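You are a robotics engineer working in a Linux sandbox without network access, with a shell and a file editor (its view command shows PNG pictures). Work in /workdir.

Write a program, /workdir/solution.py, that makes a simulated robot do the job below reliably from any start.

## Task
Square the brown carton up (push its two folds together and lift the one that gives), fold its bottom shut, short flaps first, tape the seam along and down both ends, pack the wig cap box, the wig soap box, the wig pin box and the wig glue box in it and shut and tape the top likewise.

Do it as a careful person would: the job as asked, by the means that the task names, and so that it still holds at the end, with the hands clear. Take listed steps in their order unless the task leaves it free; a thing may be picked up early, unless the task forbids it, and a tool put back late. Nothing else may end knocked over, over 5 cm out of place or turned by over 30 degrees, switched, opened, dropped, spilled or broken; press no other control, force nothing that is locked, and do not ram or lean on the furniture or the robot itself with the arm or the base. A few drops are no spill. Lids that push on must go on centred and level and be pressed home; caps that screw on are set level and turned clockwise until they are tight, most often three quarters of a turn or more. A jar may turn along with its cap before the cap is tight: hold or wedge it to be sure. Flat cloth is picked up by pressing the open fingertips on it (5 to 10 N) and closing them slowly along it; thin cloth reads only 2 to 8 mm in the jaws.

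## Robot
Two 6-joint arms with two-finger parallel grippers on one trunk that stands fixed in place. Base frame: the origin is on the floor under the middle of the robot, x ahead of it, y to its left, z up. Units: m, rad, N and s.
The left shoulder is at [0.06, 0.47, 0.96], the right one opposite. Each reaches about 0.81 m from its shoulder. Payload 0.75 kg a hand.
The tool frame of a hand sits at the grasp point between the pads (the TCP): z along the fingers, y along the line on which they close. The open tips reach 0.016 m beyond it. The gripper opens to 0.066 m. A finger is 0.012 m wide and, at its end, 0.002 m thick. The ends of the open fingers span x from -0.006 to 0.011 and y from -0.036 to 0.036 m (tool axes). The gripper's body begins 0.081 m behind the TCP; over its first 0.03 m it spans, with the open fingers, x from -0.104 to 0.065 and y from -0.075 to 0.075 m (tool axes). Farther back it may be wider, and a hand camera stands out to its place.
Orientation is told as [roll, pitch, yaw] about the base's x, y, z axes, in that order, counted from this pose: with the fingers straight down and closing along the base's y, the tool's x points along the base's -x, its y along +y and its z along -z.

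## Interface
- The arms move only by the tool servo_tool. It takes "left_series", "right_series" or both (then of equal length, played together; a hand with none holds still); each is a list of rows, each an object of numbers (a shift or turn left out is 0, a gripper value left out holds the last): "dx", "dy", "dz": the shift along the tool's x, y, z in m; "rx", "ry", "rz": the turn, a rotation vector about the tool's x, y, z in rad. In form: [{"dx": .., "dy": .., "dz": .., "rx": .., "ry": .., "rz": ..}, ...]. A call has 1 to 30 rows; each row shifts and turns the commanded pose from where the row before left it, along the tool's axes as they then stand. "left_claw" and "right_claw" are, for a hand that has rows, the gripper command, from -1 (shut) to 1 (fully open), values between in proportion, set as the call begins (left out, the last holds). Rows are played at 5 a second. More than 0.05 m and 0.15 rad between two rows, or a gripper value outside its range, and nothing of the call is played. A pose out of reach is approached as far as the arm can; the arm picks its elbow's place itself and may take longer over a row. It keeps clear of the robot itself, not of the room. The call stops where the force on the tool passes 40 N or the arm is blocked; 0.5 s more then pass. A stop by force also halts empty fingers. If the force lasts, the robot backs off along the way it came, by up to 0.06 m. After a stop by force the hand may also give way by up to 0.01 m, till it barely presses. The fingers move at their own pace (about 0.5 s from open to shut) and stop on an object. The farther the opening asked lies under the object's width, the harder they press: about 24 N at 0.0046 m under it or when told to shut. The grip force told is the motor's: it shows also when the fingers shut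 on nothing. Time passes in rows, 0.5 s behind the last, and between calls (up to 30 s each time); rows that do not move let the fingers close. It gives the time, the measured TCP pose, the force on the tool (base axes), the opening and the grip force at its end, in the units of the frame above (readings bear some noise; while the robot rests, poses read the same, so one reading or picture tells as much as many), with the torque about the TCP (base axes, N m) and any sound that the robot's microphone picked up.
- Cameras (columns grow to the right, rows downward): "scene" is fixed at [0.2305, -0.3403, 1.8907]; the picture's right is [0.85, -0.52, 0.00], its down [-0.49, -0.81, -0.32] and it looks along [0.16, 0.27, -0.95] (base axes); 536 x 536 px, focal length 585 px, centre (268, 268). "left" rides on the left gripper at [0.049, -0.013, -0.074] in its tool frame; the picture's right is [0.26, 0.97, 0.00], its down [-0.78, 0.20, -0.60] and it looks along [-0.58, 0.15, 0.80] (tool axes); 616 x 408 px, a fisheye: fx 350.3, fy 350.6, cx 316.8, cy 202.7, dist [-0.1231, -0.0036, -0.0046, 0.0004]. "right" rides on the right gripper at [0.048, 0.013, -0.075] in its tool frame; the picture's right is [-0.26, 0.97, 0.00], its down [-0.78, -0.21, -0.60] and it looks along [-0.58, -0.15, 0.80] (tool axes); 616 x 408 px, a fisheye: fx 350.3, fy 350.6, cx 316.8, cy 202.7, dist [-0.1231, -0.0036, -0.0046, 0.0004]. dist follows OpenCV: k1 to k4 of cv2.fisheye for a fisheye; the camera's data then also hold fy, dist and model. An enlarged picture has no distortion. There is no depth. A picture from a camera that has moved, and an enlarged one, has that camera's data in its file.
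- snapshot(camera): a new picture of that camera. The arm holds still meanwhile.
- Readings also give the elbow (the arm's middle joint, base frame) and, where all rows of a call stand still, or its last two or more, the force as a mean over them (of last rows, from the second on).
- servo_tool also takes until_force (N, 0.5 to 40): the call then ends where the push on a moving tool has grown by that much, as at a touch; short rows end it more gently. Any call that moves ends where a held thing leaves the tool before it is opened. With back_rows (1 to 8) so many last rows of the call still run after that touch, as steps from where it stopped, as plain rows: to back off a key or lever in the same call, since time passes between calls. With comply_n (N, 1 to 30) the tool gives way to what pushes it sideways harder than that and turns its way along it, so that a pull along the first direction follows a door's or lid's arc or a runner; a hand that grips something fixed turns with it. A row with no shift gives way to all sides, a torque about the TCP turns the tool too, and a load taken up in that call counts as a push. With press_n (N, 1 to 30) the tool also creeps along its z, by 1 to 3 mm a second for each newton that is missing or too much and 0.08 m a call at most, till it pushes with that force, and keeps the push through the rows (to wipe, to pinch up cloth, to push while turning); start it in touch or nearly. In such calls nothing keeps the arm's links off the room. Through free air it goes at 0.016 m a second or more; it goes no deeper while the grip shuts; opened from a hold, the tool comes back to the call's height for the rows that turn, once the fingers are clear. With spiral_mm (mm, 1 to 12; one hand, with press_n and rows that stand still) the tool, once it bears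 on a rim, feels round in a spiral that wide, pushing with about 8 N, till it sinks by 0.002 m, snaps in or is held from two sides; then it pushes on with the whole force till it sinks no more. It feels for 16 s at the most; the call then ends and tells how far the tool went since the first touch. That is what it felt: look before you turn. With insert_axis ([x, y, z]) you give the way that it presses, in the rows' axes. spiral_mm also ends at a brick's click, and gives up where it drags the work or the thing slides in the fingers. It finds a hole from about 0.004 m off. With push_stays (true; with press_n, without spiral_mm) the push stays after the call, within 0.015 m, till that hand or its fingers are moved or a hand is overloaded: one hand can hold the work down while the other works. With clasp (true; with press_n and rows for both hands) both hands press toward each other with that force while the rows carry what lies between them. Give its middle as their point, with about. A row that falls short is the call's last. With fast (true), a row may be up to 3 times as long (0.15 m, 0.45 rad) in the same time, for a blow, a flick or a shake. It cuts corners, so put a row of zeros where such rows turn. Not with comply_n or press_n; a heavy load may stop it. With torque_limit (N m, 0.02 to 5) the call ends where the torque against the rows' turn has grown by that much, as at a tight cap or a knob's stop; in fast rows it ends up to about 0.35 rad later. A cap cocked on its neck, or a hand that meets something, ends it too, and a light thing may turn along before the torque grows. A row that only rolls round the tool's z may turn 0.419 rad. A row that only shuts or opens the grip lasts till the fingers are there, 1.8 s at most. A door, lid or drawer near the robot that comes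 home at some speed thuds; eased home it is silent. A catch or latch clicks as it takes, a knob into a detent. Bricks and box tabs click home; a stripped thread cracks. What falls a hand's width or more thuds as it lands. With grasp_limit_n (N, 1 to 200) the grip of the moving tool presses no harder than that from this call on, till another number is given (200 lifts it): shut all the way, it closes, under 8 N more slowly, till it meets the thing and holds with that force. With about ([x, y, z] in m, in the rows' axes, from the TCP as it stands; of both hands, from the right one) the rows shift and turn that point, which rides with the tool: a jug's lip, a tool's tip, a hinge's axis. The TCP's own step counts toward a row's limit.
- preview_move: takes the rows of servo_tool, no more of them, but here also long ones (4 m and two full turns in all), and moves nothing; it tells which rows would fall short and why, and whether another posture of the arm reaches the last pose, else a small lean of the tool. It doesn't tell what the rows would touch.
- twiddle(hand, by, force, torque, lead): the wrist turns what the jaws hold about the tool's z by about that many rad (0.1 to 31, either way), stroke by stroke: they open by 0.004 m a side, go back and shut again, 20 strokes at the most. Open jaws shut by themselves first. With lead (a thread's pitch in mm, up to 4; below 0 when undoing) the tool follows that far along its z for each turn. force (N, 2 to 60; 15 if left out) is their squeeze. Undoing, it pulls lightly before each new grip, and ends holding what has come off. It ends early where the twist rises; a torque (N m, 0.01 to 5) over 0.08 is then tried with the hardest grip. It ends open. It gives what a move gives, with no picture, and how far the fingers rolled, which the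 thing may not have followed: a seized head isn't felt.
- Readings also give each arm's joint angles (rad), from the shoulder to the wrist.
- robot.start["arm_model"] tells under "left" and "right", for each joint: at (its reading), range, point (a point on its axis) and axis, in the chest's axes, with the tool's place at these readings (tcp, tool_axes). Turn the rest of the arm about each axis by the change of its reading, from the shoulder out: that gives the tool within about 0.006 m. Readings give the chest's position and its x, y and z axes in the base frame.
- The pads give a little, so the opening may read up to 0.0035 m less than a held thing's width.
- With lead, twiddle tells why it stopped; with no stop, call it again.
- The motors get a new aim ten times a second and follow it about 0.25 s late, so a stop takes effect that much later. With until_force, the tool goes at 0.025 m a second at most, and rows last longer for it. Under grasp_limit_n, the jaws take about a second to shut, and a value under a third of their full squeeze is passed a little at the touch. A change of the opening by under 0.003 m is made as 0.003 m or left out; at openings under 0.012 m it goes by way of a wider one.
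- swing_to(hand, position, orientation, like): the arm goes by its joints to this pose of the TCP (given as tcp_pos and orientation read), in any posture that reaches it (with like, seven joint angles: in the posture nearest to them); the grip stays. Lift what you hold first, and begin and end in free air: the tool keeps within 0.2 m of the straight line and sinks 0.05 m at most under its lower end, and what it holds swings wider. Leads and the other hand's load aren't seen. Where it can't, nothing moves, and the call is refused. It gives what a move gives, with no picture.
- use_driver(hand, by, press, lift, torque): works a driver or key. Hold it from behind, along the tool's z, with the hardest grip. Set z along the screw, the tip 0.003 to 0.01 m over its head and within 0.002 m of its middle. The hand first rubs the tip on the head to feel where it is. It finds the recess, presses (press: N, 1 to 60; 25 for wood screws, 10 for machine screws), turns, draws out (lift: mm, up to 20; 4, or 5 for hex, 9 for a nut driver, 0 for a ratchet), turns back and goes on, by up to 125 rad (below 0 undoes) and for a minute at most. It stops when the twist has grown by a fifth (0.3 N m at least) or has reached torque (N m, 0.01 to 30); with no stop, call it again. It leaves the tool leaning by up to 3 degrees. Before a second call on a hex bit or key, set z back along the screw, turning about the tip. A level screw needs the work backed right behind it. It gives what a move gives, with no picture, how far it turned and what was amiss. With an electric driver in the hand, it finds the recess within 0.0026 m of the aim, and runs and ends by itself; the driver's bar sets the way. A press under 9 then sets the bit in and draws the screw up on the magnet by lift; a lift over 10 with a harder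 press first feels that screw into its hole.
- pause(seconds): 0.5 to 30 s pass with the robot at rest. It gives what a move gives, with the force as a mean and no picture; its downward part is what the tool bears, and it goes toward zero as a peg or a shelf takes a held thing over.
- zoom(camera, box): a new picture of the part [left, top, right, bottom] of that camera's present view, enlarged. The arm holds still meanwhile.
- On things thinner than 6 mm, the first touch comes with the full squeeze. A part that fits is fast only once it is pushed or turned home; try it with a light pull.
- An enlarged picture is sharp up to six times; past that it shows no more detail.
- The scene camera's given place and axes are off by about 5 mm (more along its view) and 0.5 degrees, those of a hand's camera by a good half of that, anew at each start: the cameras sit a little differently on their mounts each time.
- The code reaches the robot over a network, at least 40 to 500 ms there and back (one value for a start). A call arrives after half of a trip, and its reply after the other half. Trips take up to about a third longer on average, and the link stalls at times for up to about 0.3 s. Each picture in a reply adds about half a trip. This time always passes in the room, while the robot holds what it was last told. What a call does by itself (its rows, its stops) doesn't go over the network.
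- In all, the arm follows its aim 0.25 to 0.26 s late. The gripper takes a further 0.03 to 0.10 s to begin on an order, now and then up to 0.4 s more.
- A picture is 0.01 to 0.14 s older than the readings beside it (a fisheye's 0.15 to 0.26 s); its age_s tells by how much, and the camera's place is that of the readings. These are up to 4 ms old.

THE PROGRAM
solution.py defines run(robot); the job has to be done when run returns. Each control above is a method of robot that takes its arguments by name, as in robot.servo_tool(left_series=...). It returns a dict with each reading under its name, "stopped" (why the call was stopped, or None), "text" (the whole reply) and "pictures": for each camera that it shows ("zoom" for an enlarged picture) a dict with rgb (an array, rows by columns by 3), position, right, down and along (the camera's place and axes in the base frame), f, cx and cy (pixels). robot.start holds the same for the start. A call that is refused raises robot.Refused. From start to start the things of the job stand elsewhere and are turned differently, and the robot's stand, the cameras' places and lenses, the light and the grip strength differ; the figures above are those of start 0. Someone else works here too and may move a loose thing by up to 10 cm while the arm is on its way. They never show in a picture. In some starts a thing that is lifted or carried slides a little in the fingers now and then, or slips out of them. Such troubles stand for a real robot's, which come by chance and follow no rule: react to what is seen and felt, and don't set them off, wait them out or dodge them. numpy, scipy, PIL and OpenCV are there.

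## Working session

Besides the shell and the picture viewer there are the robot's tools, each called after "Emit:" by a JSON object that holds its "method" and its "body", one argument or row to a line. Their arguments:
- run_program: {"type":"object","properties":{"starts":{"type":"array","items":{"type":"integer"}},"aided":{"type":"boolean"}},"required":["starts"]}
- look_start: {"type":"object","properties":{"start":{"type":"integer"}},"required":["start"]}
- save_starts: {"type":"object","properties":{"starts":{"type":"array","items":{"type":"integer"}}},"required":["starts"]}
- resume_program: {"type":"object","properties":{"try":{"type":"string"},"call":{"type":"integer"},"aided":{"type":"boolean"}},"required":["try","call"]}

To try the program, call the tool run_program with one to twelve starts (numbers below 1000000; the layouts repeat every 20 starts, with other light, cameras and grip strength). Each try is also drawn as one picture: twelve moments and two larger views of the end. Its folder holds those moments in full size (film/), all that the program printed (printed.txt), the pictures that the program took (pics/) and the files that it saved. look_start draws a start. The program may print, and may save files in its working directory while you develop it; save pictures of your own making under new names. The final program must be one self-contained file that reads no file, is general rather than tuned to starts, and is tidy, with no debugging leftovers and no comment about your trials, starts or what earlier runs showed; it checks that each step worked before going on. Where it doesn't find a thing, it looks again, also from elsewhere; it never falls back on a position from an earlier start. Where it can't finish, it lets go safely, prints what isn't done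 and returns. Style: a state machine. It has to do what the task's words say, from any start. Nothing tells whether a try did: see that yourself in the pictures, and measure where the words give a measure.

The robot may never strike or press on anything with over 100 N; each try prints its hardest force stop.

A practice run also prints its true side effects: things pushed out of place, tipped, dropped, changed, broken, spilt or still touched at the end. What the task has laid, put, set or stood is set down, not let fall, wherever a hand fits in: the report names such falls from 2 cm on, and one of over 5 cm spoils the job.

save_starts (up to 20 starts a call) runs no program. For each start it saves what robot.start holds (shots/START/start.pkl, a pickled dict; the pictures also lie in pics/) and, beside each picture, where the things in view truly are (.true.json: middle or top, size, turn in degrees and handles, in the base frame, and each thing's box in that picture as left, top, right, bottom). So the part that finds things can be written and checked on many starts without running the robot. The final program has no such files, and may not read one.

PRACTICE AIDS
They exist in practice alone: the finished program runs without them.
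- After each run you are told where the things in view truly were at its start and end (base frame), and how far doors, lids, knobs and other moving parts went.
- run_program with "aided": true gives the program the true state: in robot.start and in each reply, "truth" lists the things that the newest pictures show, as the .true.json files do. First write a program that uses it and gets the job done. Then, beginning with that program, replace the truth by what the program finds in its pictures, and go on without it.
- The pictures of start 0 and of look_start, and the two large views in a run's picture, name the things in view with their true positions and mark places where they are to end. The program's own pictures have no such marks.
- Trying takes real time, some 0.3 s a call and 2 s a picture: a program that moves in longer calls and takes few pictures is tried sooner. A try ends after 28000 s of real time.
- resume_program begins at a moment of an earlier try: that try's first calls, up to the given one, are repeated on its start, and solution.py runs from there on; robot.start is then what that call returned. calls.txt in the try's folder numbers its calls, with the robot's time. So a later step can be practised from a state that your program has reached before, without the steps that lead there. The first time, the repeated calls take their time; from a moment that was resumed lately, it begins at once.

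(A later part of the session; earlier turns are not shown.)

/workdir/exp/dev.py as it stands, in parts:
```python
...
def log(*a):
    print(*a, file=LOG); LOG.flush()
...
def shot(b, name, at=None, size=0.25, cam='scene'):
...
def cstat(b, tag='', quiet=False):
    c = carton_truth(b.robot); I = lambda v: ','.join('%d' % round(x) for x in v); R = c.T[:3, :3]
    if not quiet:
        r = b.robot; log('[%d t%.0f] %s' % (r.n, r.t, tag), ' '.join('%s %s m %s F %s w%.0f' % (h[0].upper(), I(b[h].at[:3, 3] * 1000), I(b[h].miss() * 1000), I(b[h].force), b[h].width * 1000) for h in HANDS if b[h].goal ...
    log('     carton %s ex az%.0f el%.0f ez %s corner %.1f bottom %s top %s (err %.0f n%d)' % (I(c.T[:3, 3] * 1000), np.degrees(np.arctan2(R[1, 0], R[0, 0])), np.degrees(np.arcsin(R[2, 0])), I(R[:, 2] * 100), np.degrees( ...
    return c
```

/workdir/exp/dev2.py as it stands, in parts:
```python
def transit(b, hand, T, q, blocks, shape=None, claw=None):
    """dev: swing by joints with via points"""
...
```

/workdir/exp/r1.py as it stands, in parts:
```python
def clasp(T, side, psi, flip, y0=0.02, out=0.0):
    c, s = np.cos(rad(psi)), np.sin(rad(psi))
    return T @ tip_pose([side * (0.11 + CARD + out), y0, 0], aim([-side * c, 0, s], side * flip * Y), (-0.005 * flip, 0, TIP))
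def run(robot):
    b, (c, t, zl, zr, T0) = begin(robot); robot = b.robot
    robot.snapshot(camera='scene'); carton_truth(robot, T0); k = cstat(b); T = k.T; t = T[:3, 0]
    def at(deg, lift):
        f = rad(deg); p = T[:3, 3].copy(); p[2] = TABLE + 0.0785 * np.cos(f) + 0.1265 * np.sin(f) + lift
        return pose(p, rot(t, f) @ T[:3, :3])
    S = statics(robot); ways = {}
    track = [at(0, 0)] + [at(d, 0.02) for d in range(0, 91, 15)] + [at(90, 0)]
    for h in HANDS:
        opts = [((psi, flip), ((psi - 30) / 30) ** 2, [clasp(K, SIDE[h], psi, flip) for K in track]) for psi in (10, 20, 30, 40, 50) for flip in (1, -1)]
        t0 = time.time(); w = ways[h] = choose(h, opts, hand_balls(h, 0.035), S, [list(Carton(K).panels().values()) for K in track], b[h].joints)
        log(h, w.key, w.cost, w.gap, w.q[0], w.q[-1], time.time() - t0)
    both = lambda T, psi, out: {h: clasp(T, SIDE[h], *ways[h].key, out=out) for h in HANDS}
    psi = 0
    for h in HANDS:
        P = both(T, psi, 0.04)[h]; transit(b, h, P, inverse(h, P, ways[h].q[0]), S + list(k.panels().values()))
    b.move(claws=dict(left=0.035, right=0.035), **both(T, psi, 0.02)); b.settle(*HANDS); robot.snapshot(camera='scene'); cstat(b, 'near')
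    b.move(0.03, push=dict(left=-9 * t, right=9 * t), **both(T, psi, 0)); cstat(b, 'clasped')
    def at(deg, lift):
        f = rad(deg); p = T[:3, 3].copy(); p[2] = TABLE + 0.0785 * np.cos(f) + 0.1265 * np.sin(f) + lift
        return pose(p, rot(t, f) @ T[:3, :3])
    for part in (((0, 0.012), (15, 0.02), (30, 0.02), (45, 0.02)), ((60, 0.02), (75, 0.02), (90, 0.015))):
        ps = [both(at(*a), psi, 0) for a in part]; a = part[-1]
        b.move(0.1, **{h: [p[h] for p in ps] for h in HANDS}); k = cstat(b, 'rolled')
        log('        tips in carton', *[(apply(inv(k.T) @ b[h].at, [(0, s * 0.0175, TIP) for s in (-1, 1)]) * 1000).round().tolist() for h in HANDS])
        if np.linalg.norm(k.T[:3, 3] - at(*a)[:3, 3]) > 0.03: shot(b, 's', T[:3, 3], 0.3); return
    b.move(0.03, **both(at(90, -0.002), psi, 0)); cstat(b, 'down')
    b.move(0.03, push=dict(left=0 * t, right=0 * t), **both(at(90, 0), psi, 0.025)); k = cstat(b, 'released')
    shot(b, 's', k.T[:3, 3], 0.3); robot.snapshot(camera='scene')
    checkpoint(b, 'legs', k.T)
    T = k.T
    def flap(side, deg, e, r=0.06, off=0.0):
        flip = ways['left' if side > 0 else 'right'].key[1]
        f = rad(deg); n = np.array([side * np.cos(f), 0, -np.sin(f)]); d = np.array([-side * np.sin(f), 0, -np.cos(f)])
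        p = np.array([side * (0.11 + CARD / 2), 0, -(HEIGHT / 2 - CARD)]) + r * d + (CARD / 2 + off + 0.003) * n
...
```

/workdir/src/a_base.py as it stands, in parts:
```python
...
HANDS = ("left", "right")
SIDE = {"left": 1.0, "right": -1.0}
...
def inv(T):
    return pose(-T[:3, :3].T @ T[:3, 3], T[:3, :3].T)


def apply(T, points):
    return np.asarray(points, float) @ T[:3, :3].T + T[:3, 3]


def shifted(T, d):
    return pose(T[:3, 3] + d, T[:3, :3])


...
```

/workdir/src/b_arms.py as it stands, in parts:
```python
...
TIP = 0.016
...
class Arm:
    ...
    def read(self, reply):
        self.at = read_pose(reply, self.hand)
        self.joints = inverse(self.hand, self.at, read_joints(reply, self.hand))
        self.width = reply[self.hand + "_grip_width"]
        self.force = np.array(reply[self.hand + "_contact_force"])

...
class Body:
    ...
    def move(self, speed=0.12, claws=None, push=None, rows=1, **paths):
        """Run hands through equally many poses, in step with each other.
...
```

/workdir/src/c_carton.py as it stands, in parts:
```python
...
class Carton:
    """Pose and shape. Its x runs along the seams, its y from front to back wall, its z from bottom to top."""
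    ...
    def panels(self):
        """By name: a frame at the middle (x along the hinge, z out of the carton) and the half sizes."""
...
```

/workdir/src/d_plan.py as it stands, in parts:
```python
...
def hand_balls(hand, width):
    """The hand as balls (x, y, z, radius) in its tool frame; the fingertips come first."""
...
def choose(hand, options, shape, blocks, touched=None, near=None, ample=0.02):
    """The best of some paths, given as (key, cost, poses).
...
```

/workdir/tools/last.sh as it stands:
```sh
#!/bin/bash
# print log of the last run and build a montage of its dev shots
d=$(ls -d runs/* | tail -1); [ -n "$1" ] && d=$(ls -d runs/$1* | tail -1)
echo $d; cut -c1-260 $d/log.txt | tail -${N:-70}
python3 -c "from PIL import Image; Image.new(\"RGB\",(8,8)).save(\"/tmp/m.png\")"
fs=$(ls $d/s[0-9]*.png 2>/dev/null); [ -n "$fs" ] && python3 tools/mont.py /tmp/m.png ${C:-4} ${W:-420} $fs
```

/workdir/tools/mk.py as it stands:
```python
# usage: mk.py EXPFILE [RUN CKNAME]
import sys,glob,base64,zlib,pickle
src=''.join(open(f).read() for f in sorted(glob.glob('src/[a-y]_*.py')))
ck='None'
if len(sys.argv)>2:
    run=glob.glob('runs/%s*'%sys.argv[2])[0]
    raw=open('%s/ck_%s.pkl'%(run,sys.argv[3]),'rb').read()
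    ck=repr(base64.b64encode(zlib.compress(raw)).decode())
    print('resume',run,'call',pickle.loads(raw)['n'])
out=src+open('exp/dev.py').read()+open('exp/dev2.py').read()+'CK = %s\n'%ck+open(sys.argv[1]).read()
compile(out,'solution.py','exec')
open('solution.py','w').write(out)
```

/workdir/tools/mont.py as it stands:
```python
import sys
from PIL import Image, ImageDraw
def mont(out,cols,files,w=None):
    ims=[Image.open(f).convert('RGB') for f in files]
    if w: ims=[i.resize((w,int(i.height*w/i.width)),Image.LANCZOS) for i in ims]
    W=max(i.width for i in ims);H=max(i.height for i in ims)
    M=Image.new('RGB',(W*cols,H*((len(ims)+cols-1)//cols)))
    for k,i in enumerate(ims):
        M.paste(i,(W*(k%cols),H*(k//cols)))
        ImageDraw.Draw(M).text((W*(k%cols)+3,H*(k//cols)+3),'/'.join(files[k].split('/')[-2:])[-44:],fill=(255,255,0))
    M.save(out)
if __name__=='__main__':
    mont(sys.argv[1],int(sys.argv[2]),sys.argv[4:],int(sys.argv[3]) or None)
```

Emit:
{"method": "resume_program", "body": {
  "try": "027_start9",
  "call": 37,
  "aided": true
}}

```text
start 9: the program crashed; ended at 87 s after 7 calls; force stops 1, the hardest at 40 N; side effects: pc soap is still touched; picture: runs/031_start9/film.png
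truly, at the start (base frame, m): brown carton middle [0.4, 0.165, 0.742], turned -90.0 degrees; wig cap box middle [0.278, -0.202, 0.761], turned -97.0 degrees; brown carton inside top [0.355, 0.165, 0.818], turned -90.0 degrees; wig soap box middle [0.364, -0.209, 0.76], turned -95.0 degrees; wig pin box middle [0.446, -0.216, 0.758], turned -94.0 degrees; wig glue box middle [0.517, -0.222, 0.759], turned -92.0 degrees; brown carton left bottom flap middle [0.315, 0.2, 0.748], turned to 0.0 degrees (shut 90.0, open 0.0); brown carton front bottom flap middle [0.311, 0.165, 0.742], turned to 0.0 degrees (shut 90.0, open 0.0); brown carton left wall middle [0.4, 0.2, 0.748], turned to 2.0 degrees (shut 90.0, open 0.0); brown carton back bottom flap middle [0.311, 0.015, 0.751], turned to 0.0 degrees (shut 90.0, open 0.0); order tray middle [0.398, -0.212, 0.745], turned -95.0 degrees; brown carton back wall middle [0.4, 0.015, 0.751], turned to 178.0 degrees (shut 90.0, open 0.0); brown carton left top flap middle [0.485, 0.2, 0.748], turned to 0.0 degrees (shut 90.0, open 0.0); brown carton front top flap middle [0.489, 0.165, 0.742], turned to 0.0 degrees (shut 90.0, open 0.0); brown carton back top flap middle [0.489, 0.015, 0.751], turned to 0.0 degrees (shut 90.0, open 0.0); red tape gun middle [0.401, 0.418, 0.773], turned -4.0 degrees
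truly, at the end (base frame, m): brown carton middle [0.397, 0.074, 0.742], turned -94.0 degrees; wig cap box middle [0.278, -0.201, 0.761], turned -97.0 degrees; wig soap box middle [0.341, -0.182, 0.76], turned -85.0 degrees; wig pin box middle [0.445, -0.215, 0.758], turned -94.0 degrees; wig glue box middle [0.517, -0.221, 0.759], turned -92.0 degrees; brown carton right wall middle [0.39, -0.035, 0.819], turned to 92.3 degrees (shut 90.0, open 0.0); brown carton left wall middle [0.405, 0.188, 0.819], turned to 92.3 degrees (shut 90.0, open 0.0); brown carton right bottom flap middle [0.305, -0.029, 0.819], turned to -0.0 degrees (shut 90.0, open 0.0); brown carton left bottom flap middle [0.32, 0.194, 0.819], turned to 0.0 degrees (shut 90.0, open 0.0); brown carton left top flap middle [0.49, 0.182, 0.819], turned to 0.0 degrees (shut 90.0, open 0.0); brown carton right top flap middle [0.475, -0.041, 0.819], turned to -0.0 degrees (shut 90.0, open 0.0); brown carton back wall middle [0.398, 0.08, 0.895], turned to 87.7 degrees (shut 90.0, open 0.0); brown carton back bottom flap middle [0.309, 0.086, 0.895], turned to 0.0 degrees (shut 90.0, open 0.0); brown carton back top flap middle [0.487, 0.074, 0.895], turned to 0.0 degrees (shut 90.0, open 0.0); order tray middle [0.397, -0.211, 0.745], turned -95.0 degrees; red tape gun middle [0.401, 0.418, 0.773], turned -4.0 degrees
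truly, parts that move: brown carton left bottom flap turns from 90 (shut) to 0 (open) degrees: 0 at the start, 0 to 0 on the way, 0 at the end; brown carton front bottom flap turns from 90 (shut) to 0 (open) degrees: 0 at the start, 0 to 0 on the way, 0 at the end; brown carton left wall turns from 90 (shut) to 0 (open) degrees: 2 at the start, 2 to 92.3 on the way, 92.3 at the end; brown carton back bottom flap turns from 90 (shut) to 0 (open) degrees: 0 at the start, 0 to 0 on the way, 0 at the end; brown carton back wall turns from 90 (shut) to 0 (open) degrees: 178 at the start, 87.7 to 178 on the way, 87.7 at the end; brown carton left top flap turns from 90 (shut) to 0 (open) degrees: 0 at the start, 0 to 0 on the way, 0 at the end; brown carton front top flap turns from 90 (shut) to 0 (open) degrees: 0 at the start, 0 to 0 on the way, 0 at the end; brown carton back top flap turns from 90 (shut) to 0 (open) degrees: 0 at the start, 0 to 0 on the way, 0 at the end
Traceback (most recent call last):
  File "solution.py", line 627, in run
    b.move(claws=dict(left=0.035, right=0.035), **both(T, psi, 0.02)); b.settle(*HANDS); robot.snapshot(camera='scene'); cstat(b, 'near')
                                                                       ~~~~~~~~^^^^^^^^
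  File "solution.py", line 292, in settle
    self.play(commands, {})
    ~~~~~~~~~^^^^^^^^^^^^^^
  File "solution.py", line 244, in play
    raise Trouble("the move was stopped: %s" % self.reply["stopped"])
<run_path>.Trouble: the move was stopped: stopped in row 2 (right hand): the force on the tool passed its limit at 40 N (the readings are from after the stop); the commanded pose is now the measured one
```

```bash
cd /workdir; C=3 W=420 tools/last.sh
```

```text
runs/031_start9
[38 t74]  L 400,237,852 m 1,0,1 F 8,-5,-8 w0 R 400,-108,938 m 0,1,-2 F 15,11,-4 w0
     carton 398,77,819 ex az86 el0 ez 100,-7,0 corner 92.3 bottom 0,0,0,0 top 0,0,0,0 (err 1 n9)
left (50, 1) 5.0785476370159 0.010929416902506879 [-0.5812  0.7522  2.4487  0.1849 -1.6289  1.5818] [-0.3554  0.3769  1.8715  2.2353 -0.8991 -1.2681] 0.018806934356689453
right (30, 1) 2.0142886295883584 0.012691966834597633 [ 0.8659  0.7883  2.1013 -0.1173 -1.3205 -1.5413] [ 0.6243  0.5445  1.8273 -1.4975 -0.7326  0.9297] 0.011590242385864258
   transit left gap 5 3 [-0.42  0.76  2.5   0.35 -1.68  1.61]
   transit right gap -13 1 [ 0.79  0.76  2.22 -0.2  -1.41 -1.54]
  .. call 44 servo_tool ['stopped in row 2 (right hand): the force on the tool passed its limit at 40 N (the readings are from after the stop); the commanded pose is now the measured one']
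```

View /tmp/m.png

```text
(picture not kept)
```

```bash
cd /workdir; python3 - <<'E'
s=open('exp/r1.py').read()
a=s.index("    for h in HANDS:\n        opts"); e=s.index("    b.move(0.03, push=dict(left=-9")
s=s[:a]+'''    for h in HANDS:
        def path(psi, flip):
            near = clasp(track[0], SIDE[h], psi, flip, out=0.016)
            return [shifted(near, 0.05 * Z), near] + [clasp(K, SIDE[h], psi, flip) for K in track]
        opts = [((psi, flip), ((psi - 30) / 30) ** 2, path(psi, flip)) for psi in (10, 20, 30, 40, 50) for flip in (1, -1)]
        w = ways[h] = choose(h, opts, hand_balls(h, 0.035), S, [list(Carton(K).panels().values()) for K in track[:1] * 2 + track], b[h].joints)
        log(h, w.key, w.cost, w.gap, w.q[0], w.q[-1])
    both = lambda T, psi, out: {h: clasp(T, SIDE[h], *ways[h].key, out=out) for h in HANDS}
    psi = 0
    for h in HANDS: transit(b, h, ways[h].path[0], ways[h].q[0], S + list(k.panels().values()))
    b.move(claws=dict(left=0.035, right=0.035), **both(T, psi, 0.016)); robot.snapshot(camera='scene'); cstat(b, 'near')
'''+s[e:]
s=s.replace("y0=0.02","y0=0.028")
s=s.replace("p = T[:3, 3].copy(); p[2]","p = T[:3, 3] + 0.02 * t * deg / 90; p[2]")
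open('exp/r1.py','w').write(s)
E
python3 tools/mk.py exp/r1.py 027 square
```

```text
resume runs/027_start9 call 37
```

Emit:
{"method": "resume_program", "body": {
  "try": "027_start9",
  "call": 37,
  "aided": true
}}

```text
start 9: the program ran to its end; ended at 88 s after 10 calls; force stops 0; side effects: none; picture: runs/032_start9/film.png
truly, at the start (base frame, m): brown carton middle [0.4, 0.165, 0.742], turned -90.0 degrees; wig cap box middle [0.278, -0.202, 0.761], turned -97.0 degrees; brown carton inside top [0.355, 0.165, 0.818], turned -90.0 degrees; wig soap box middle [0.364, -0.209, 0.76], turned -95.0 degrees; wig pin box middle [0.446, -0.216, 0.758], turned -94.0 degrees; wig glue box middle [0.517, -0.222, 0.759], turned -92.0 degrees; brown carton left bottom flap middle [0.315, 0.2, 0.748], turned to 0.0 degrees (shut 90.0, open 0.0); brown carton front bottom flap middle [0.311, 0.165, 0.742], turned to 0.0 degrees (shut 90.0, open 0.0); brown carton left wall middle [0.4, 0.2, 0.748], turned to 2.0 degrees (shut 90.0, open 0.0); brown carton back bottom flap middle [0.311, 0.015, 0.751], turned to 0.0 degrees (shut 90.0, open 0.0); order tray middle [0.398, -0.212, 0.745], turned -95.0 degrees; brown carton back wall middle [0.4, 0.015, 0.751], turned to 178.0 degrees (shut 90.0, open 0.0); brown carton left top flap middle [0.485, 0.2, 0.748], turned to 0.0 degrees (shut 90.0, open 0.0); brown carton front top flap middle [0.489, 0.165, 0.742], turned to 0.0 degrees (shut 90.0, open 0.0); brown carton back top flap middle [0.489, 0.015, 0.751], turned to 0.0 degrees (shut 90.0, open 0.0); red tape gun middle [0.401, 0.418, 0.773], turned -4.0 degrees
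truly, at the end (base frame, m): brown carton middle [0.361, 0.095, 0.742], turned -110.0 degrees; wig cap box middle [0.278, -0.202, 0.761], turned -97.0 degrees; wig soap box middle [0.364, -0.209, 0.76], turned -95.0 degrees; wig pin box middle [0.446, -0.216, 0.758], turned -94.0 degrees; wig glue box middle [0.517, -0.222, 0.759], turned -92.0 degrees; brown carton right top flap middle [0.404, -0.037, 0.819], turned to -0.0 degrees (shut 90.0, open 0.0); brown carton back top flap middle [0.446, 0.068, 0.895], turned to 0.4 degrees (shut 90.0, open 0.0); brown carton left wall middle [0.399, 0.202, 0.819], turned to 91.0 degrees (shut 90.0, open 0.0); brown carton right wall middle [0.324, -0.009, 0.819], turned to 91.0 degrees (shut 90.0, open 0.0); brown carton back wall middle [0.362, 0.098, 0.895], turned to 89.0 degrees (shut 90.0, open 0.0); brown carton left top flap middle [0.479, 0.173, 0.819], turned to 0.0 degrees (shut 90.0, open 0.0); brown carton left bottom flap middle [0.319, 0.23, 0.819], turned to 0.0 degrees (shut 90.0, open 0.0); brown carton back bottom flap middle [0.279, 0.128, 0.895], turned to 0.2 degrees (shut 90.0, open 0.0); brown carton right bottom flap middle [0.244, 0.02, 0.819], turned to -0.0 degrees (shut 90.0, open 0.0); brown carton front top flap middle [0.445, 0.065, 0.742], turned to 1.0 degrees (shut 90.0, open 0.0); brown carton front bottom flap middle [0.278, 0.125, 0.742], turned to 0.0 degrees (shut 90.0, open 0.0)
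truly, parts that move: brown carton left bottom flap turns from 90 (shut) to 0 (open) degrees: 0 at the start, 0 to 0 on the way, 0 at the end; brown carton front bottom flap turns from 90 (shut) to 0 (open) degrees: 0 at the start, 0 to 0 on the way, 0 at the end; brown carton left wall turns from 90 (shut) to 0 (open) degrees: 2 at the start, 2 to 92.3 on the way, 91 at the end; brown carton back bottom flap turns from 90 (shut) to 0 (open) degrees: 0 at the start, 0 to 0.2 on the way, 0.2 at the end; brown carton back wall turns from 90 (shut) to 0 (open) degrees: 178 at the start, 87.7 to 178 on the way, 89 at the end; brown carton left top flap turns from 90 (shut) to 0 (open) degrees: 0 at the start, 0 to 0 on the way, 0 at the end; brown carton front top flap turns from 90 (shut) to 0 (open) degrees: 0 at the start, 0 to 1 on the way, 1 at the end; brown carton back top flap turns from 90 (shut) to 0 (open) degrees: 0 at the start, 0 to 0.4 on the way, 0.4 at the end
```

```bash
cd /workdir; C=3 W=420 tools/last.sh
```

```text
runs/032_start9
[38 t74]  L 400,237,852 m 1,0,1 F 8,-5,-8 w0 R 400,-108,938 m 0,1,-2 F 15,11,-4 w0
     carton 398,77,819 ex az86 el0 ez 100,-7,0 corner 92.3 bottom 0,0,0,0 top 0,0,0,0 (err 1 n9)
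left (30, -1) 1.7444384166153735 0.01257631763425554 [-0.26    0.523   2.4076 -2.2756  1.4326  1.4105] [-0.1862  0.4967  1.9218 -1.2833  1.1122 -0.8227]
right (30, 1) 3.6964042741641903 0.008259916929109518 [ 0.8359  0.5789  2.213  -0.1528 -1.2249 -1.5184] [ 0.648   0.5888  1.7391 -1.5295 -0.7132  0.9946]
   transit left gap 14 3 [-0.26  0.52  2.41 -2.28  1.43  1.41]
   transit right gap 20 1 [ 0.84  0.58  2.21 -0.15 -1.22 -1.52]
[44 t83] near L 403,222,847 m -1,0,0 F -6,3,9 w35 R 383,-70,846 m -1,-1,0 F -5,-8,9 w35
     carton 398,77,819 ex az86 el-0 ez 100,-7,0 corner 92.3 bottom 0,0,0,0 top 0,0,0,0 (err 1 n10)
[45 t85] clasped L 403,207,844 m 1,1,-3 F -6,14,6 w35 R 382,-51,848 m -4,2,2 F -8,-20,11 w35
     carton 401,86,819 ex az84 el-0 ez 100,-10,0 corner 91.6 bottom 0,0,0,0 top 0,0,0,0 (err 1 n11)
[46 t87] rolled L 418,208,929 m -6,-7,1 F -3,0,-9 w35 R 399,-36,930 m -8,8,3 F -2,-3,-10 w35
     carton 362,96,819 ex az70 el-0 ez 94,-34,0 corner 91.0 bottom 0,0,0,0 top 1,0,0,0 (err 1 n11)
        tips in carton [[115.0, 117.0, 37.0], [108.0, 92.0, 13.0]] [[-94.0, 118.0, 92.0], [-101.0, 93.0, 69.0]]
```

View /tmp/m.png

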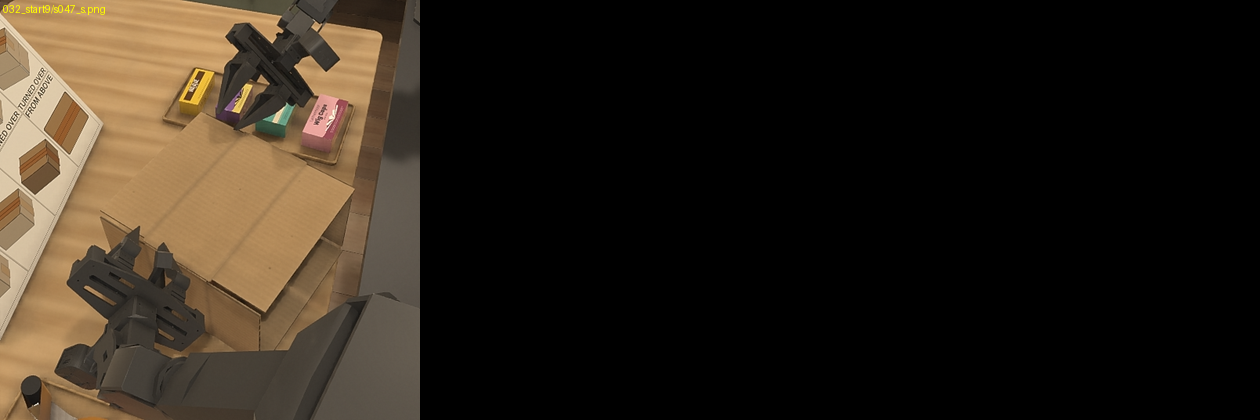

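```bash
cd /workdir; python3 - <<'E'
s=open('exp/r1.py').read()
a=s.index("    for part in (("); e=s.index("    b.move(0.03, **both(at(90, -0.002)")
s=s[:a]+'''    for deg, up in [(0, 0.03), (0, 0.06), (0, 0.075), (0, 0.09), (15, 0.09), (30, 0.09), (36, 0.09), (42, 0.09), (50, 0.09), (70, 0.085), (90, 0.065)]:
        K = at(deg, 0); K[2, 3] = T[2, 3] + up
        b.move(0.1, **both(K, psi, 0)); k = cstat(b, 'rolled %d %g' % (deg, up))
        log('        tips in carton', *[(apply(inv(k.T) @ b[h].at, [(0, s * 0.0175, TIP) for s in (-1, 1)]) * 1000).round().tolist() for h in HANDS])
        if np.linalg.norm(k.T[:3, 3] - K[:3, 3]) > 0.03: shot(b, 's', T[:3, 3], 0.3); return
'''+s[e:]
open('exp/r2.py','w').write(s)
E
python3 tools/mk.py exp/r2.py 027 square
```

```text
resume runs/027_start9 call 37
```

Emit:
{"method": "resume_program", "body": {
  "try": "027_start9",
  "call": 37,
  "aided": true
}}

```text
start 9: the program ran to its end; ended at 93 s after 16 calls; force stops 0; side effects: none; picture: runs/033_start9/film.png
truly, at the start (base frame, m): brown carton middle [0.4, 0.165, 0.742], turned -90.0 degrees; wig cap box middle [0.278, -0.202, 0.761], turned -97.0 degrees; brown carton inside top [0.355, 0.165, 0.818], turned -90.0 degrees; wig soap box middle [0.364, -0.209, 0.76], turned -95.0 degrees; wig pin box middle [0.446, -0.216, 0.758], turned -94.0 degrees; wig glue box middle [0.517, -0.222, 0.759], turned -92.0 degrees; brown carton left bottom flap middle [0.315, 0.2, 0.748], turned to 0.0 degrees (shut 90.0, open 0.0); brown carton front bottom flap middle [0.311, 0.165, 0.742], turned to 0.0 degrees (shut 90.0, open 0.0); brown carton left wall middle [0.4, 0.2, 0.748], turned to 2.0 degrees (shut 90.0, open 0.0); brown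 carton back bottom flap middle [0.311, 0.015, 0.751], turned to 0.0 degrees (shut 90.0, open 0.0); order tray middle [0.398, -0.212, 0.745], turned -95.0 degrees; brown carton back wall middle [0.4, 0.015, 0.751], turned to 178.0 degrees (shut 90.0, open 0.0); brown carton left top flap middle [0.485, 0.2, 0.748], turned to 0.0 degrees (shut 90.0, open 0.0); brown carton front top flap middle [0.489, 0.165, 0.742], turned to 0.0 degrees (shut 90.0, open 0.0); brown carton back top flap middle [0.489, 0.015, 0.751], turned to 0.0 degrees (shut 90.0, open 0.0); red tape gun middle [0.401, 0.418, 0.773], turned -4.0 degrees
truly, at the end (base frame, m): brown carton middle [0.382, 0.093, 0.742], turned -106.0 degrees; wig cap box middle [0.278, -0.202, 0.761], turned -97.0 degrees; wig soap box middle [0.364, -0.209, 0.76], turned -95.0 degrees; wig pin box middle [0.446, -0.216, 0.758], turned -94.0 degrees; wig glue box middle [0.517, -0.222, 0.759], turned -92.0 degrees; brown carton right wall middle [0.351, -0.014, 0.819], turned to 90.6 degrees (shut 90.0, open 0.0); brown carton left wall middle [0.413, 0.201, 0.819], turned to 90.6 degrees (shut 90.0, open 0.0); brown carton right top flap middle [0.433, -0.038, 0.819], turned to 0.0 degrees (shut 90.0, open 0.0); brown carton back wall middle [0.383, 0.094, 0.895], turned to 89.4 degrees (shut 90.0, open 0.0); brown carton back top flap middle [0.468, 0.07, 0.895], turned to 0.3 degrees (shut 90.0, open 0.0); brown carton left top flap middle [0.495, 0.177, 0.819], turned to 0.0 degrees (shut 90.0, open 0.0); brown carton left bottom flap middle [0.332, 0.224, 0.819], turned to 0.0 degrees (shut 90.0, open 0.0); brown carton back bottom flap middle [0.297, 0.119, 0.895], turned to 0.1 degrees (shut 90.0, open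 0.0); brown carton right bottom flap middle [0.27, 0.01, 0.819], turned to -0.0 degrees (shut 90.0, open 0.0); brown carton front top flap middle [0.467, 0.068, 0.742], turned to 0.9 degrees (shut 90.0, open 0.0); brown carton front bottom flap middle [0.297, 0.117, 0.742], turned to 0.8 degrees (shut 90.0, open 0.0)
truly, parts that move: brown carton left bottom flap turns from 90 (shut) to 0 (open) degrees: 0 at the start, 0 to 0 on the way, 0 at the end; brown carton front bottom flap turns from 90 (shut) to 0 (open) degrees: 0 at the start, 0 to 0.8 on the way, 0.8 at the end; brown carton left wall turns from 90 (shut) to 0 (open) degrees: 2 at the start, 2 to 105.6 on the way, 90.6 at the end; brown carton back bottom flap turns from 90 (shut) to 0 (open) degrees: 0 at the start, 0 to 0.1 on the way, 0.1 at the end; brown carton back wall turns from 90 (shut) to 0 (open) degrees: 178 at the start, 74.4 to 178 on the way, 89.4 at the end; brown carton left top flap turns from 90 (shut) to 0 (open) degrees: 0 at the start, 0 to 0 on the way, 0 at the end; brown carton front top flap turns from 90 (shut) to 0 (open) degrees: 0 at the start, 0 to 1.5 on the way, 0.9 at the end; brown carton back top flap turns from 90 (shut) to 0 (open) degrees: 0 at the start, 0 to 0.3 on the way, 0.3 at the end
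```

```bash
cd /workdir; C=3 W=420 tools/last.sh
```

```text
runs/033_start9
[38 t74]  L 400,237,852 m 1,0,1 F 8,-5,-8 w0 R 400,-108,938 m 0,1,-2 F 15,11,-4 w0
     carton 398,77,819 ex az86 el0 ez 100,-7,0 corner 92.3 bottom 0,0,0,0 top 0,0,0,0 (err 1 n9)
left (30, -1) 1.7444384166153735 0.01257631763425554 [-0.26    0.523   2.4076 -2.2756  1.4326  1.4105] [-0.1862  0.4967  1.9218 -1.2833  1.1122 -0.8227]
right (30, 1) 3.6964042741641903 0.008259916929109518 [ 0.8359  0.5789  2.213  -0.1528 -1.2249 -1.5184] [ 0.648   0.5888  1.7391 -1.5295 -0.7132  0.9946]
   transit left gap 14 3 [-0.26  0.52  2.41 -2.28  1.43  1.41]
   transit right gap 20 1 [ 0.84  0.58  2.21 -0.15 -1.22 -1.52]
[44 t83] near L 403,222,847 m -1,0,0 F -6,3,9 w35 R 383,-70,846 m -1,-1,0 F -5,-8,9 w35
     carton 398,77,819 ex az86 el-0 ez 100,-7,0 corner 92.3 bottom 0,0,0,0 top 0,0,0,0 (err 1 n10)
[45 t85] clasped L 403,207,844 m 1,1,-3 F -6,14,6 w35 R 382,-51,848 m -4,2,2 F -8,-20,11 w35
     carton 401,86,819 ex az84 el-0 ez 100,-10,0 corner 91.6 bottom 0,0,0,0 top 0,0,0,0 (err 1 n11)
[46 t86] rolled 0 0.03 L 404,206,877 m 1,0,1 F 8,8,-15 w35 R 382,-52,873 m -4,1,-4 F 6,-2,-16 w35
     carton 402,85,848 ex az84 el3 ez 99,-10,0 corner 94.6 bottom 0,0,0,0 top 0,0,0,0 (err 1 n11)
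        tips in carton [[110.0, 42.0, -2.0], [108.0, 7.0, -2.0]] [[-121.0, 48.0, 1.0], [-123.0, 13.0, 1.0]]
[47 t87] rolled 0 0.06 L 404,206,907 m 1,0,0 F 10,8,-13 w35 R 382,-52,903 m -3,1,-4 F 7,-2,-16 w35
     carton 402,85,878 ex az84 el3 ez 100,-10,0 corner 94.8 bottom 0,0,0,0 top 0,0,0,0 (err 1 n10)
        tips in carton [[110.0, 41.0, -2.0], [108.0, 6.0, -2.0]] [[-122.0, 48.0, 1.0], [-123.0, 13.0, 1.0]]
[48 t88] rolled 0 0.075 L 404,207,922 m 1,0,0 F 10,8,-14 w35 R 382,-52,918 m -3,1,-4 F 8,-2,-16 w35
     carton 402,85,893 ex az85 el3 ez 100,-9,0 corner 94.9 bottom 0,0,0,0 top 0,0,0,0 (err 1 n10)
        tips in carton [[110.0, 41.0, -1.0], [108.0, 6.0, -1.0]] [[-122.0, 48.0, 1.0], [-123.0, 13.0, 1.0]]
[49 t89] rolled 0 0.09 L 404,207,936 m 1,0,0 F 12,8,-13 w35 R 382,-51,933 m -4,2,-4 F 6,-1,-16 w35
     carton 402,85,908 ex az84 el3 ez 100,-10,0 corner 95.1 bottom 0,0,0,0 top 0,0,0,0 (err 1 n10)
        tips in carton [[110.0, 41.0, -2.0], [108.0, 6.0, -2.0]] [[-121.0, 48.0, 1.0], [-123.0, 13.0, 0.0]]
[50 t90] rolled 15 0.09 L 409,210,936 m -1,0,0 F -3,9,-11 w35 R 389,-49,932 m -3,1,-4 F -6,-12,-13 w35
     carton 401,87,907 ex az85 el4 ez 97,-6,-25 corner 97.7 bottom 0,0,0,0 top 0,0,0,0 (err 1 n10)
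        tips in carton [[112.0, 38.0, -0.0], [109.0, 3.0, -0.0]] [[-119.0, 51.0, -2.0], [-122.0, 16.0, -2.0]]
[51 t92] rolled 30 0.09 L 418,212,936 m 0,0,1 F -2,10,-12 w35 R 398,-47,929 m -2,0,-6 F -5,-12,-13 w35
     carton 402,89,905 ex az85 el7 ez 87,-2,-50 corner 100.6 bottom 0,0,0,0 top 0,0,0,0 (err 1 n10)
        tips in carton [[114.0, 35.0, 3.0], [110.0, 0.0, 3.0]] [[-116.0, 54.0, -5.0], [-121.0, 19.0, -5.0]]
[52 t93] rolled 36 0.09 L 415,207,935 m -5,-6,1 F -3,2,-9 w35 R 398,-40,934 m -5,5,0 F -1,-3,-11 w35
     carton 395,93,865 ex az80 el21 ez 99,-13,-8 corner 105.6 bottom 0,0,0,0 top 2,0,0,0 (err 1 n10)
        tips in carton [[125.0, 38.0, 16.0], [113.0, 10.0, -2.0]] [[-80.0, 118.0, 30.0], [-92.0, 91.0, 12.0]]
```

```bash
cd /workdir; python3 - <<'E'
s=open('exp/r2.py').read()
s=s.replace("[(0, 0.03), (0, 0.06), (0, 0.075), (0, 0.09), (15, 0.09), (30, 0.09), (36, 0.09), (42, 0.09), (50, 0.09), (70, 0.085), (90, 0.065)]","[(0, 0.09), (15, 0.09), (28, 0.09)]")
s=s.replace("        if np.linalg.norm(k.T[:3, 3] - K","        log('   ', b['left'].joints - b['left'].q, b['right'].joints - b['right'].q); shot(b, 'l', cam='left'); shot(b, 'r', cam='right'); shot(b, 's', K[:3, 3], 0.25); robot.snapshot(camera='scene')\n        if deg == 28: return\n        if np.linalg.norm(k.T[:3, 3] - K")
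open('exp/r2.py','w').write(s)
E
python3 tools/mk.py exp/r2.py 027 square
```

```text
resume runs/027_start9 call 37
```

Emit:
{"method": "resume_program", "body": {
  "try": "027_start9",
  "call": 37,
  "aided": true
}}

```text
start 9: the program ran to its end; ended at 94 s after 23 calls; force stops 0; side effects: carton right is still touched; carton left is still touched; picture: runs/034_start9/film.png
truly, at the start (base frame, m): brown carton middle [0.4, 0.165, 0.742], turned -90.0 degrees; wig cap box middle [0.278, -0.202, 0.761], turned -97.0 degrees; brown carton inside top [0.355, 0.165, 0.818], turned -90.0 degrees; wig soap box middle [0.364, -0.209, 0.76], turned -95.0 degrees; wig pin box middle [0.446, -0.216, 0.758], turned -94.0 degrees; wig glue box middle [0.517, -0.222, 0.759], turned -92.0 degrees; brown carton left bottom flap middle [0.315, 0.2, 0.748], turned to 0.0 degrees (shut 90.0, open 0.0); brown carton front bottom flap middle [0.311, 0.165, 0.742], turned to 0.0 degrees (shut 90.0, open 0.0); brown carton left wall middle [0.4, 0.2, 0.748], turned to 2.0 degrees (shut 90.0, open 0.0); brown carton back bottom flap middle [0.311, 0.015, 0.751], turned to 0.0 degrees (shut 90.0, open 0.0); order tray middle [0.398, -0.212, 0.745], turned -95.0 degrees; brown carton back wall middle [0.4, 0.015, 0.751], turned to 178.0 degrees (shut 90.0, open 0.0); brown carton left top flap middle [0.485, 0.2, 0.748], turned to 0.0 degrees (shut 90.0, open 0.0); brown carton front top flap middle [0.489, 0.165, 0.742], turned to 0.0 degrees (shut 90.0, open 0.0); brown carton back top flap middle [0.489, 0.015, 0.751], turned to 0.0 degrees (shut 90.0, open 0.0); red tape gun middle [0.401, 0.418, 0.773], turned -4.0 degrees
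truly, at the end (base frame, m): brown carton middle [0.366, 0.086, 0.837], turned -95.0 degrees; wig cap box middle [0.278, -0.202, 0.761], turned -97.0 degrees; wig glue box middle [0.517, -0.222, 0.759], turned -92.0 degrees; brown carton left wall middle [0.412, 0.2, 0.915], turned to 99.1 degrees (shut 90.0, open 0.0); brown carton right wall middle [0.393, -0.022, 0.896], turned to 99.1 degrees (shut 90.0, open 0.0); brown carton right bottom flap middle [0.318, -0.019, 0.935], turned to -0.0 degrees (shut 90.0, open 0.0); brown carton left top flap middle [0.487, 0.197, 0.876], turned to 0.0 degrees (shut 90.0, open 0.0); brown carton left bottom flap middle [0.337, 0.203, 0.955], turned to 0.0 degrees (shut 90.0, open 0.0); brown carton right top flap middle [0.468, -0.025, 0.856], turned to -0.0 degrees (shut 90.0, open 0.0); brown carton back wall middle [0.438, 0.092, 0.973], turned to 80.9 degrees (shut 90.0, open 0.0); brown carton back bottom flap middle [0.359, 0.095, 1.015], turned to 0.0 degrees (shut 90.0, open 0.0); brown carton back top flap middle [0.517, 0.089, 0.932], turned to 0.0 degrees (shut 90.0, open 0.0); brown carton front bottom flap middle [0.288, 0.089, 0.879], turned to 0.0 degrees (shut 90.0, open 0.0); brown carton front top flap middle [0.445, 0.083, 0.796], turned to 0.1 degrees (shut 90.0, open 0.0); order tray middle [0.398, -0.212, 0.745], turned -95.0 degrees; red tape gun middle [0.401, 0.418, 0.773], turned -4.0 degrees
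truly, parts that move: brown carton left bottom flap turns from 90 (shut) to 0 (open) degrees: 0 at the start, 0 to 0 on the way, 0 at the end; brown carton front bottom flap turns from 90 (shut) to 0 (open) degrees: 0 at the start, 0 to 0 on the way, 0 at the end; brown carton left wall turns from 90 (shut) to 0 (open) degrees: 2 at the start, 2 to 99.1 on the way, 99.1 at the end; brown carton back bottom flap turns from 90 (shut) to 0 (open) degrees: 0 at the start, 0 to 0 on the way, 0 at the end; brown carton back wall turns from 90 (shut) to 0 (open) degrees: 178 at the start, 80.9 to 178 on the way, 80.9 at the end; brown carton left top flap turns from 90 (shut) to 0 (open) degrees: 0 at the start, 0 to 0 on the way, 0 at the end; brown carton front top flap turns from 90 (shut) to 0 (open) degrees: 0 at the start, 0 to 0.1 on the way, 0.1 at the end; brown carton back top flap turns from 90 (shut) to 0 (open) degrees: 0 at the start, 0 to 0 on the way, 0 at the end
```

```bash
cd /workdir; N=14 C=3 W=520 tools/last.sh
```

```text
runs/034_start9
[45 t85] clasped L 404,207,846 m 1,1,-1 F -6,14,12 w35 R 382,-51,849 m -3,1,2 F -9,-21,11 w35
     carton 401,85,819 ex az84 el0 ez 100,-10,0 corner 91.9 bottom 0,0,0,0 top 0,0,0,0 (err 1 n11)
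[46 t87] rolled 0 0.09 L 404,207,936 m 1,1,0 F 10,7,-12 w35 R 382,-51,933 m -3,2,-3 F 7,-2,-13 w35
     carton 402,85,907 ex az85 el2 ez 100,-10,1 corner 94.5 bottom 0,0,0,0 top 0,0,0,0 (err 1 n10)
        tips in carton [[109.0, 43.0, -1.0], [108.0, 8.0, -1.0]] [[-122.0, 48.0, 1.0], [-123.0, 13.0, 1.0]]
    [ 0.0027  0.0058 -0.0027 -0.0021  0.0064 -0.0002] [ 0.0058  0.0064  0.0018 -0.003  -0.0034 -0.0068]
[51 t90] rolled 15 0.09 L 411,210,936 m 1,1,-1 F -3,8,-11 w35 R 390,-49,934 m -3,1,-3 F -6,-13,-11 w35
     carton 402,87,906 ex az85 el4 ez 96,-7,-25 corner 97.0 bottom 0,0,0,0 top 0,0,0,0 (err 1 n11)
        tips in carton [[112.0, 39.0, 1.0], [110.0, 4.0, 0.0]] [[-119.0, 51.0, -1.0], [-122.0, 16.0, -2.0]]
    [ 0.0018  0.0021  0.0005 -0.0014 -0.0011  0.0013] [ 0.0032  0.0025  0.003  -0.0106  0.0024  0.001 ]
[56 t93] rolled 28 0.09 L 416,212,935 m 0,0,-1 F -2,9,-11 w35 R 396,-47,931 m -3,1,-4 F -6,-14,-13 w35
     carton 402,89,904 ex az85 el5 ez 88,-3,-47 corner 99.1 bottom 0,0,0,0 top 0,0,0,0 (err 1 n11)
        tips in carton [[114.0, 37.0, 3.0], [110.0, 2.0, 3.0]] [[-117.0, 53.0, -5.0], [-121.0, 19.0, -5.0]]
    [-0.0004  0.002   0.0039 -0.0084  0.0035  0.0101] [ 0.0047  0.0056  0.0046  0.0024 -0.0037 -0.0083]
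```

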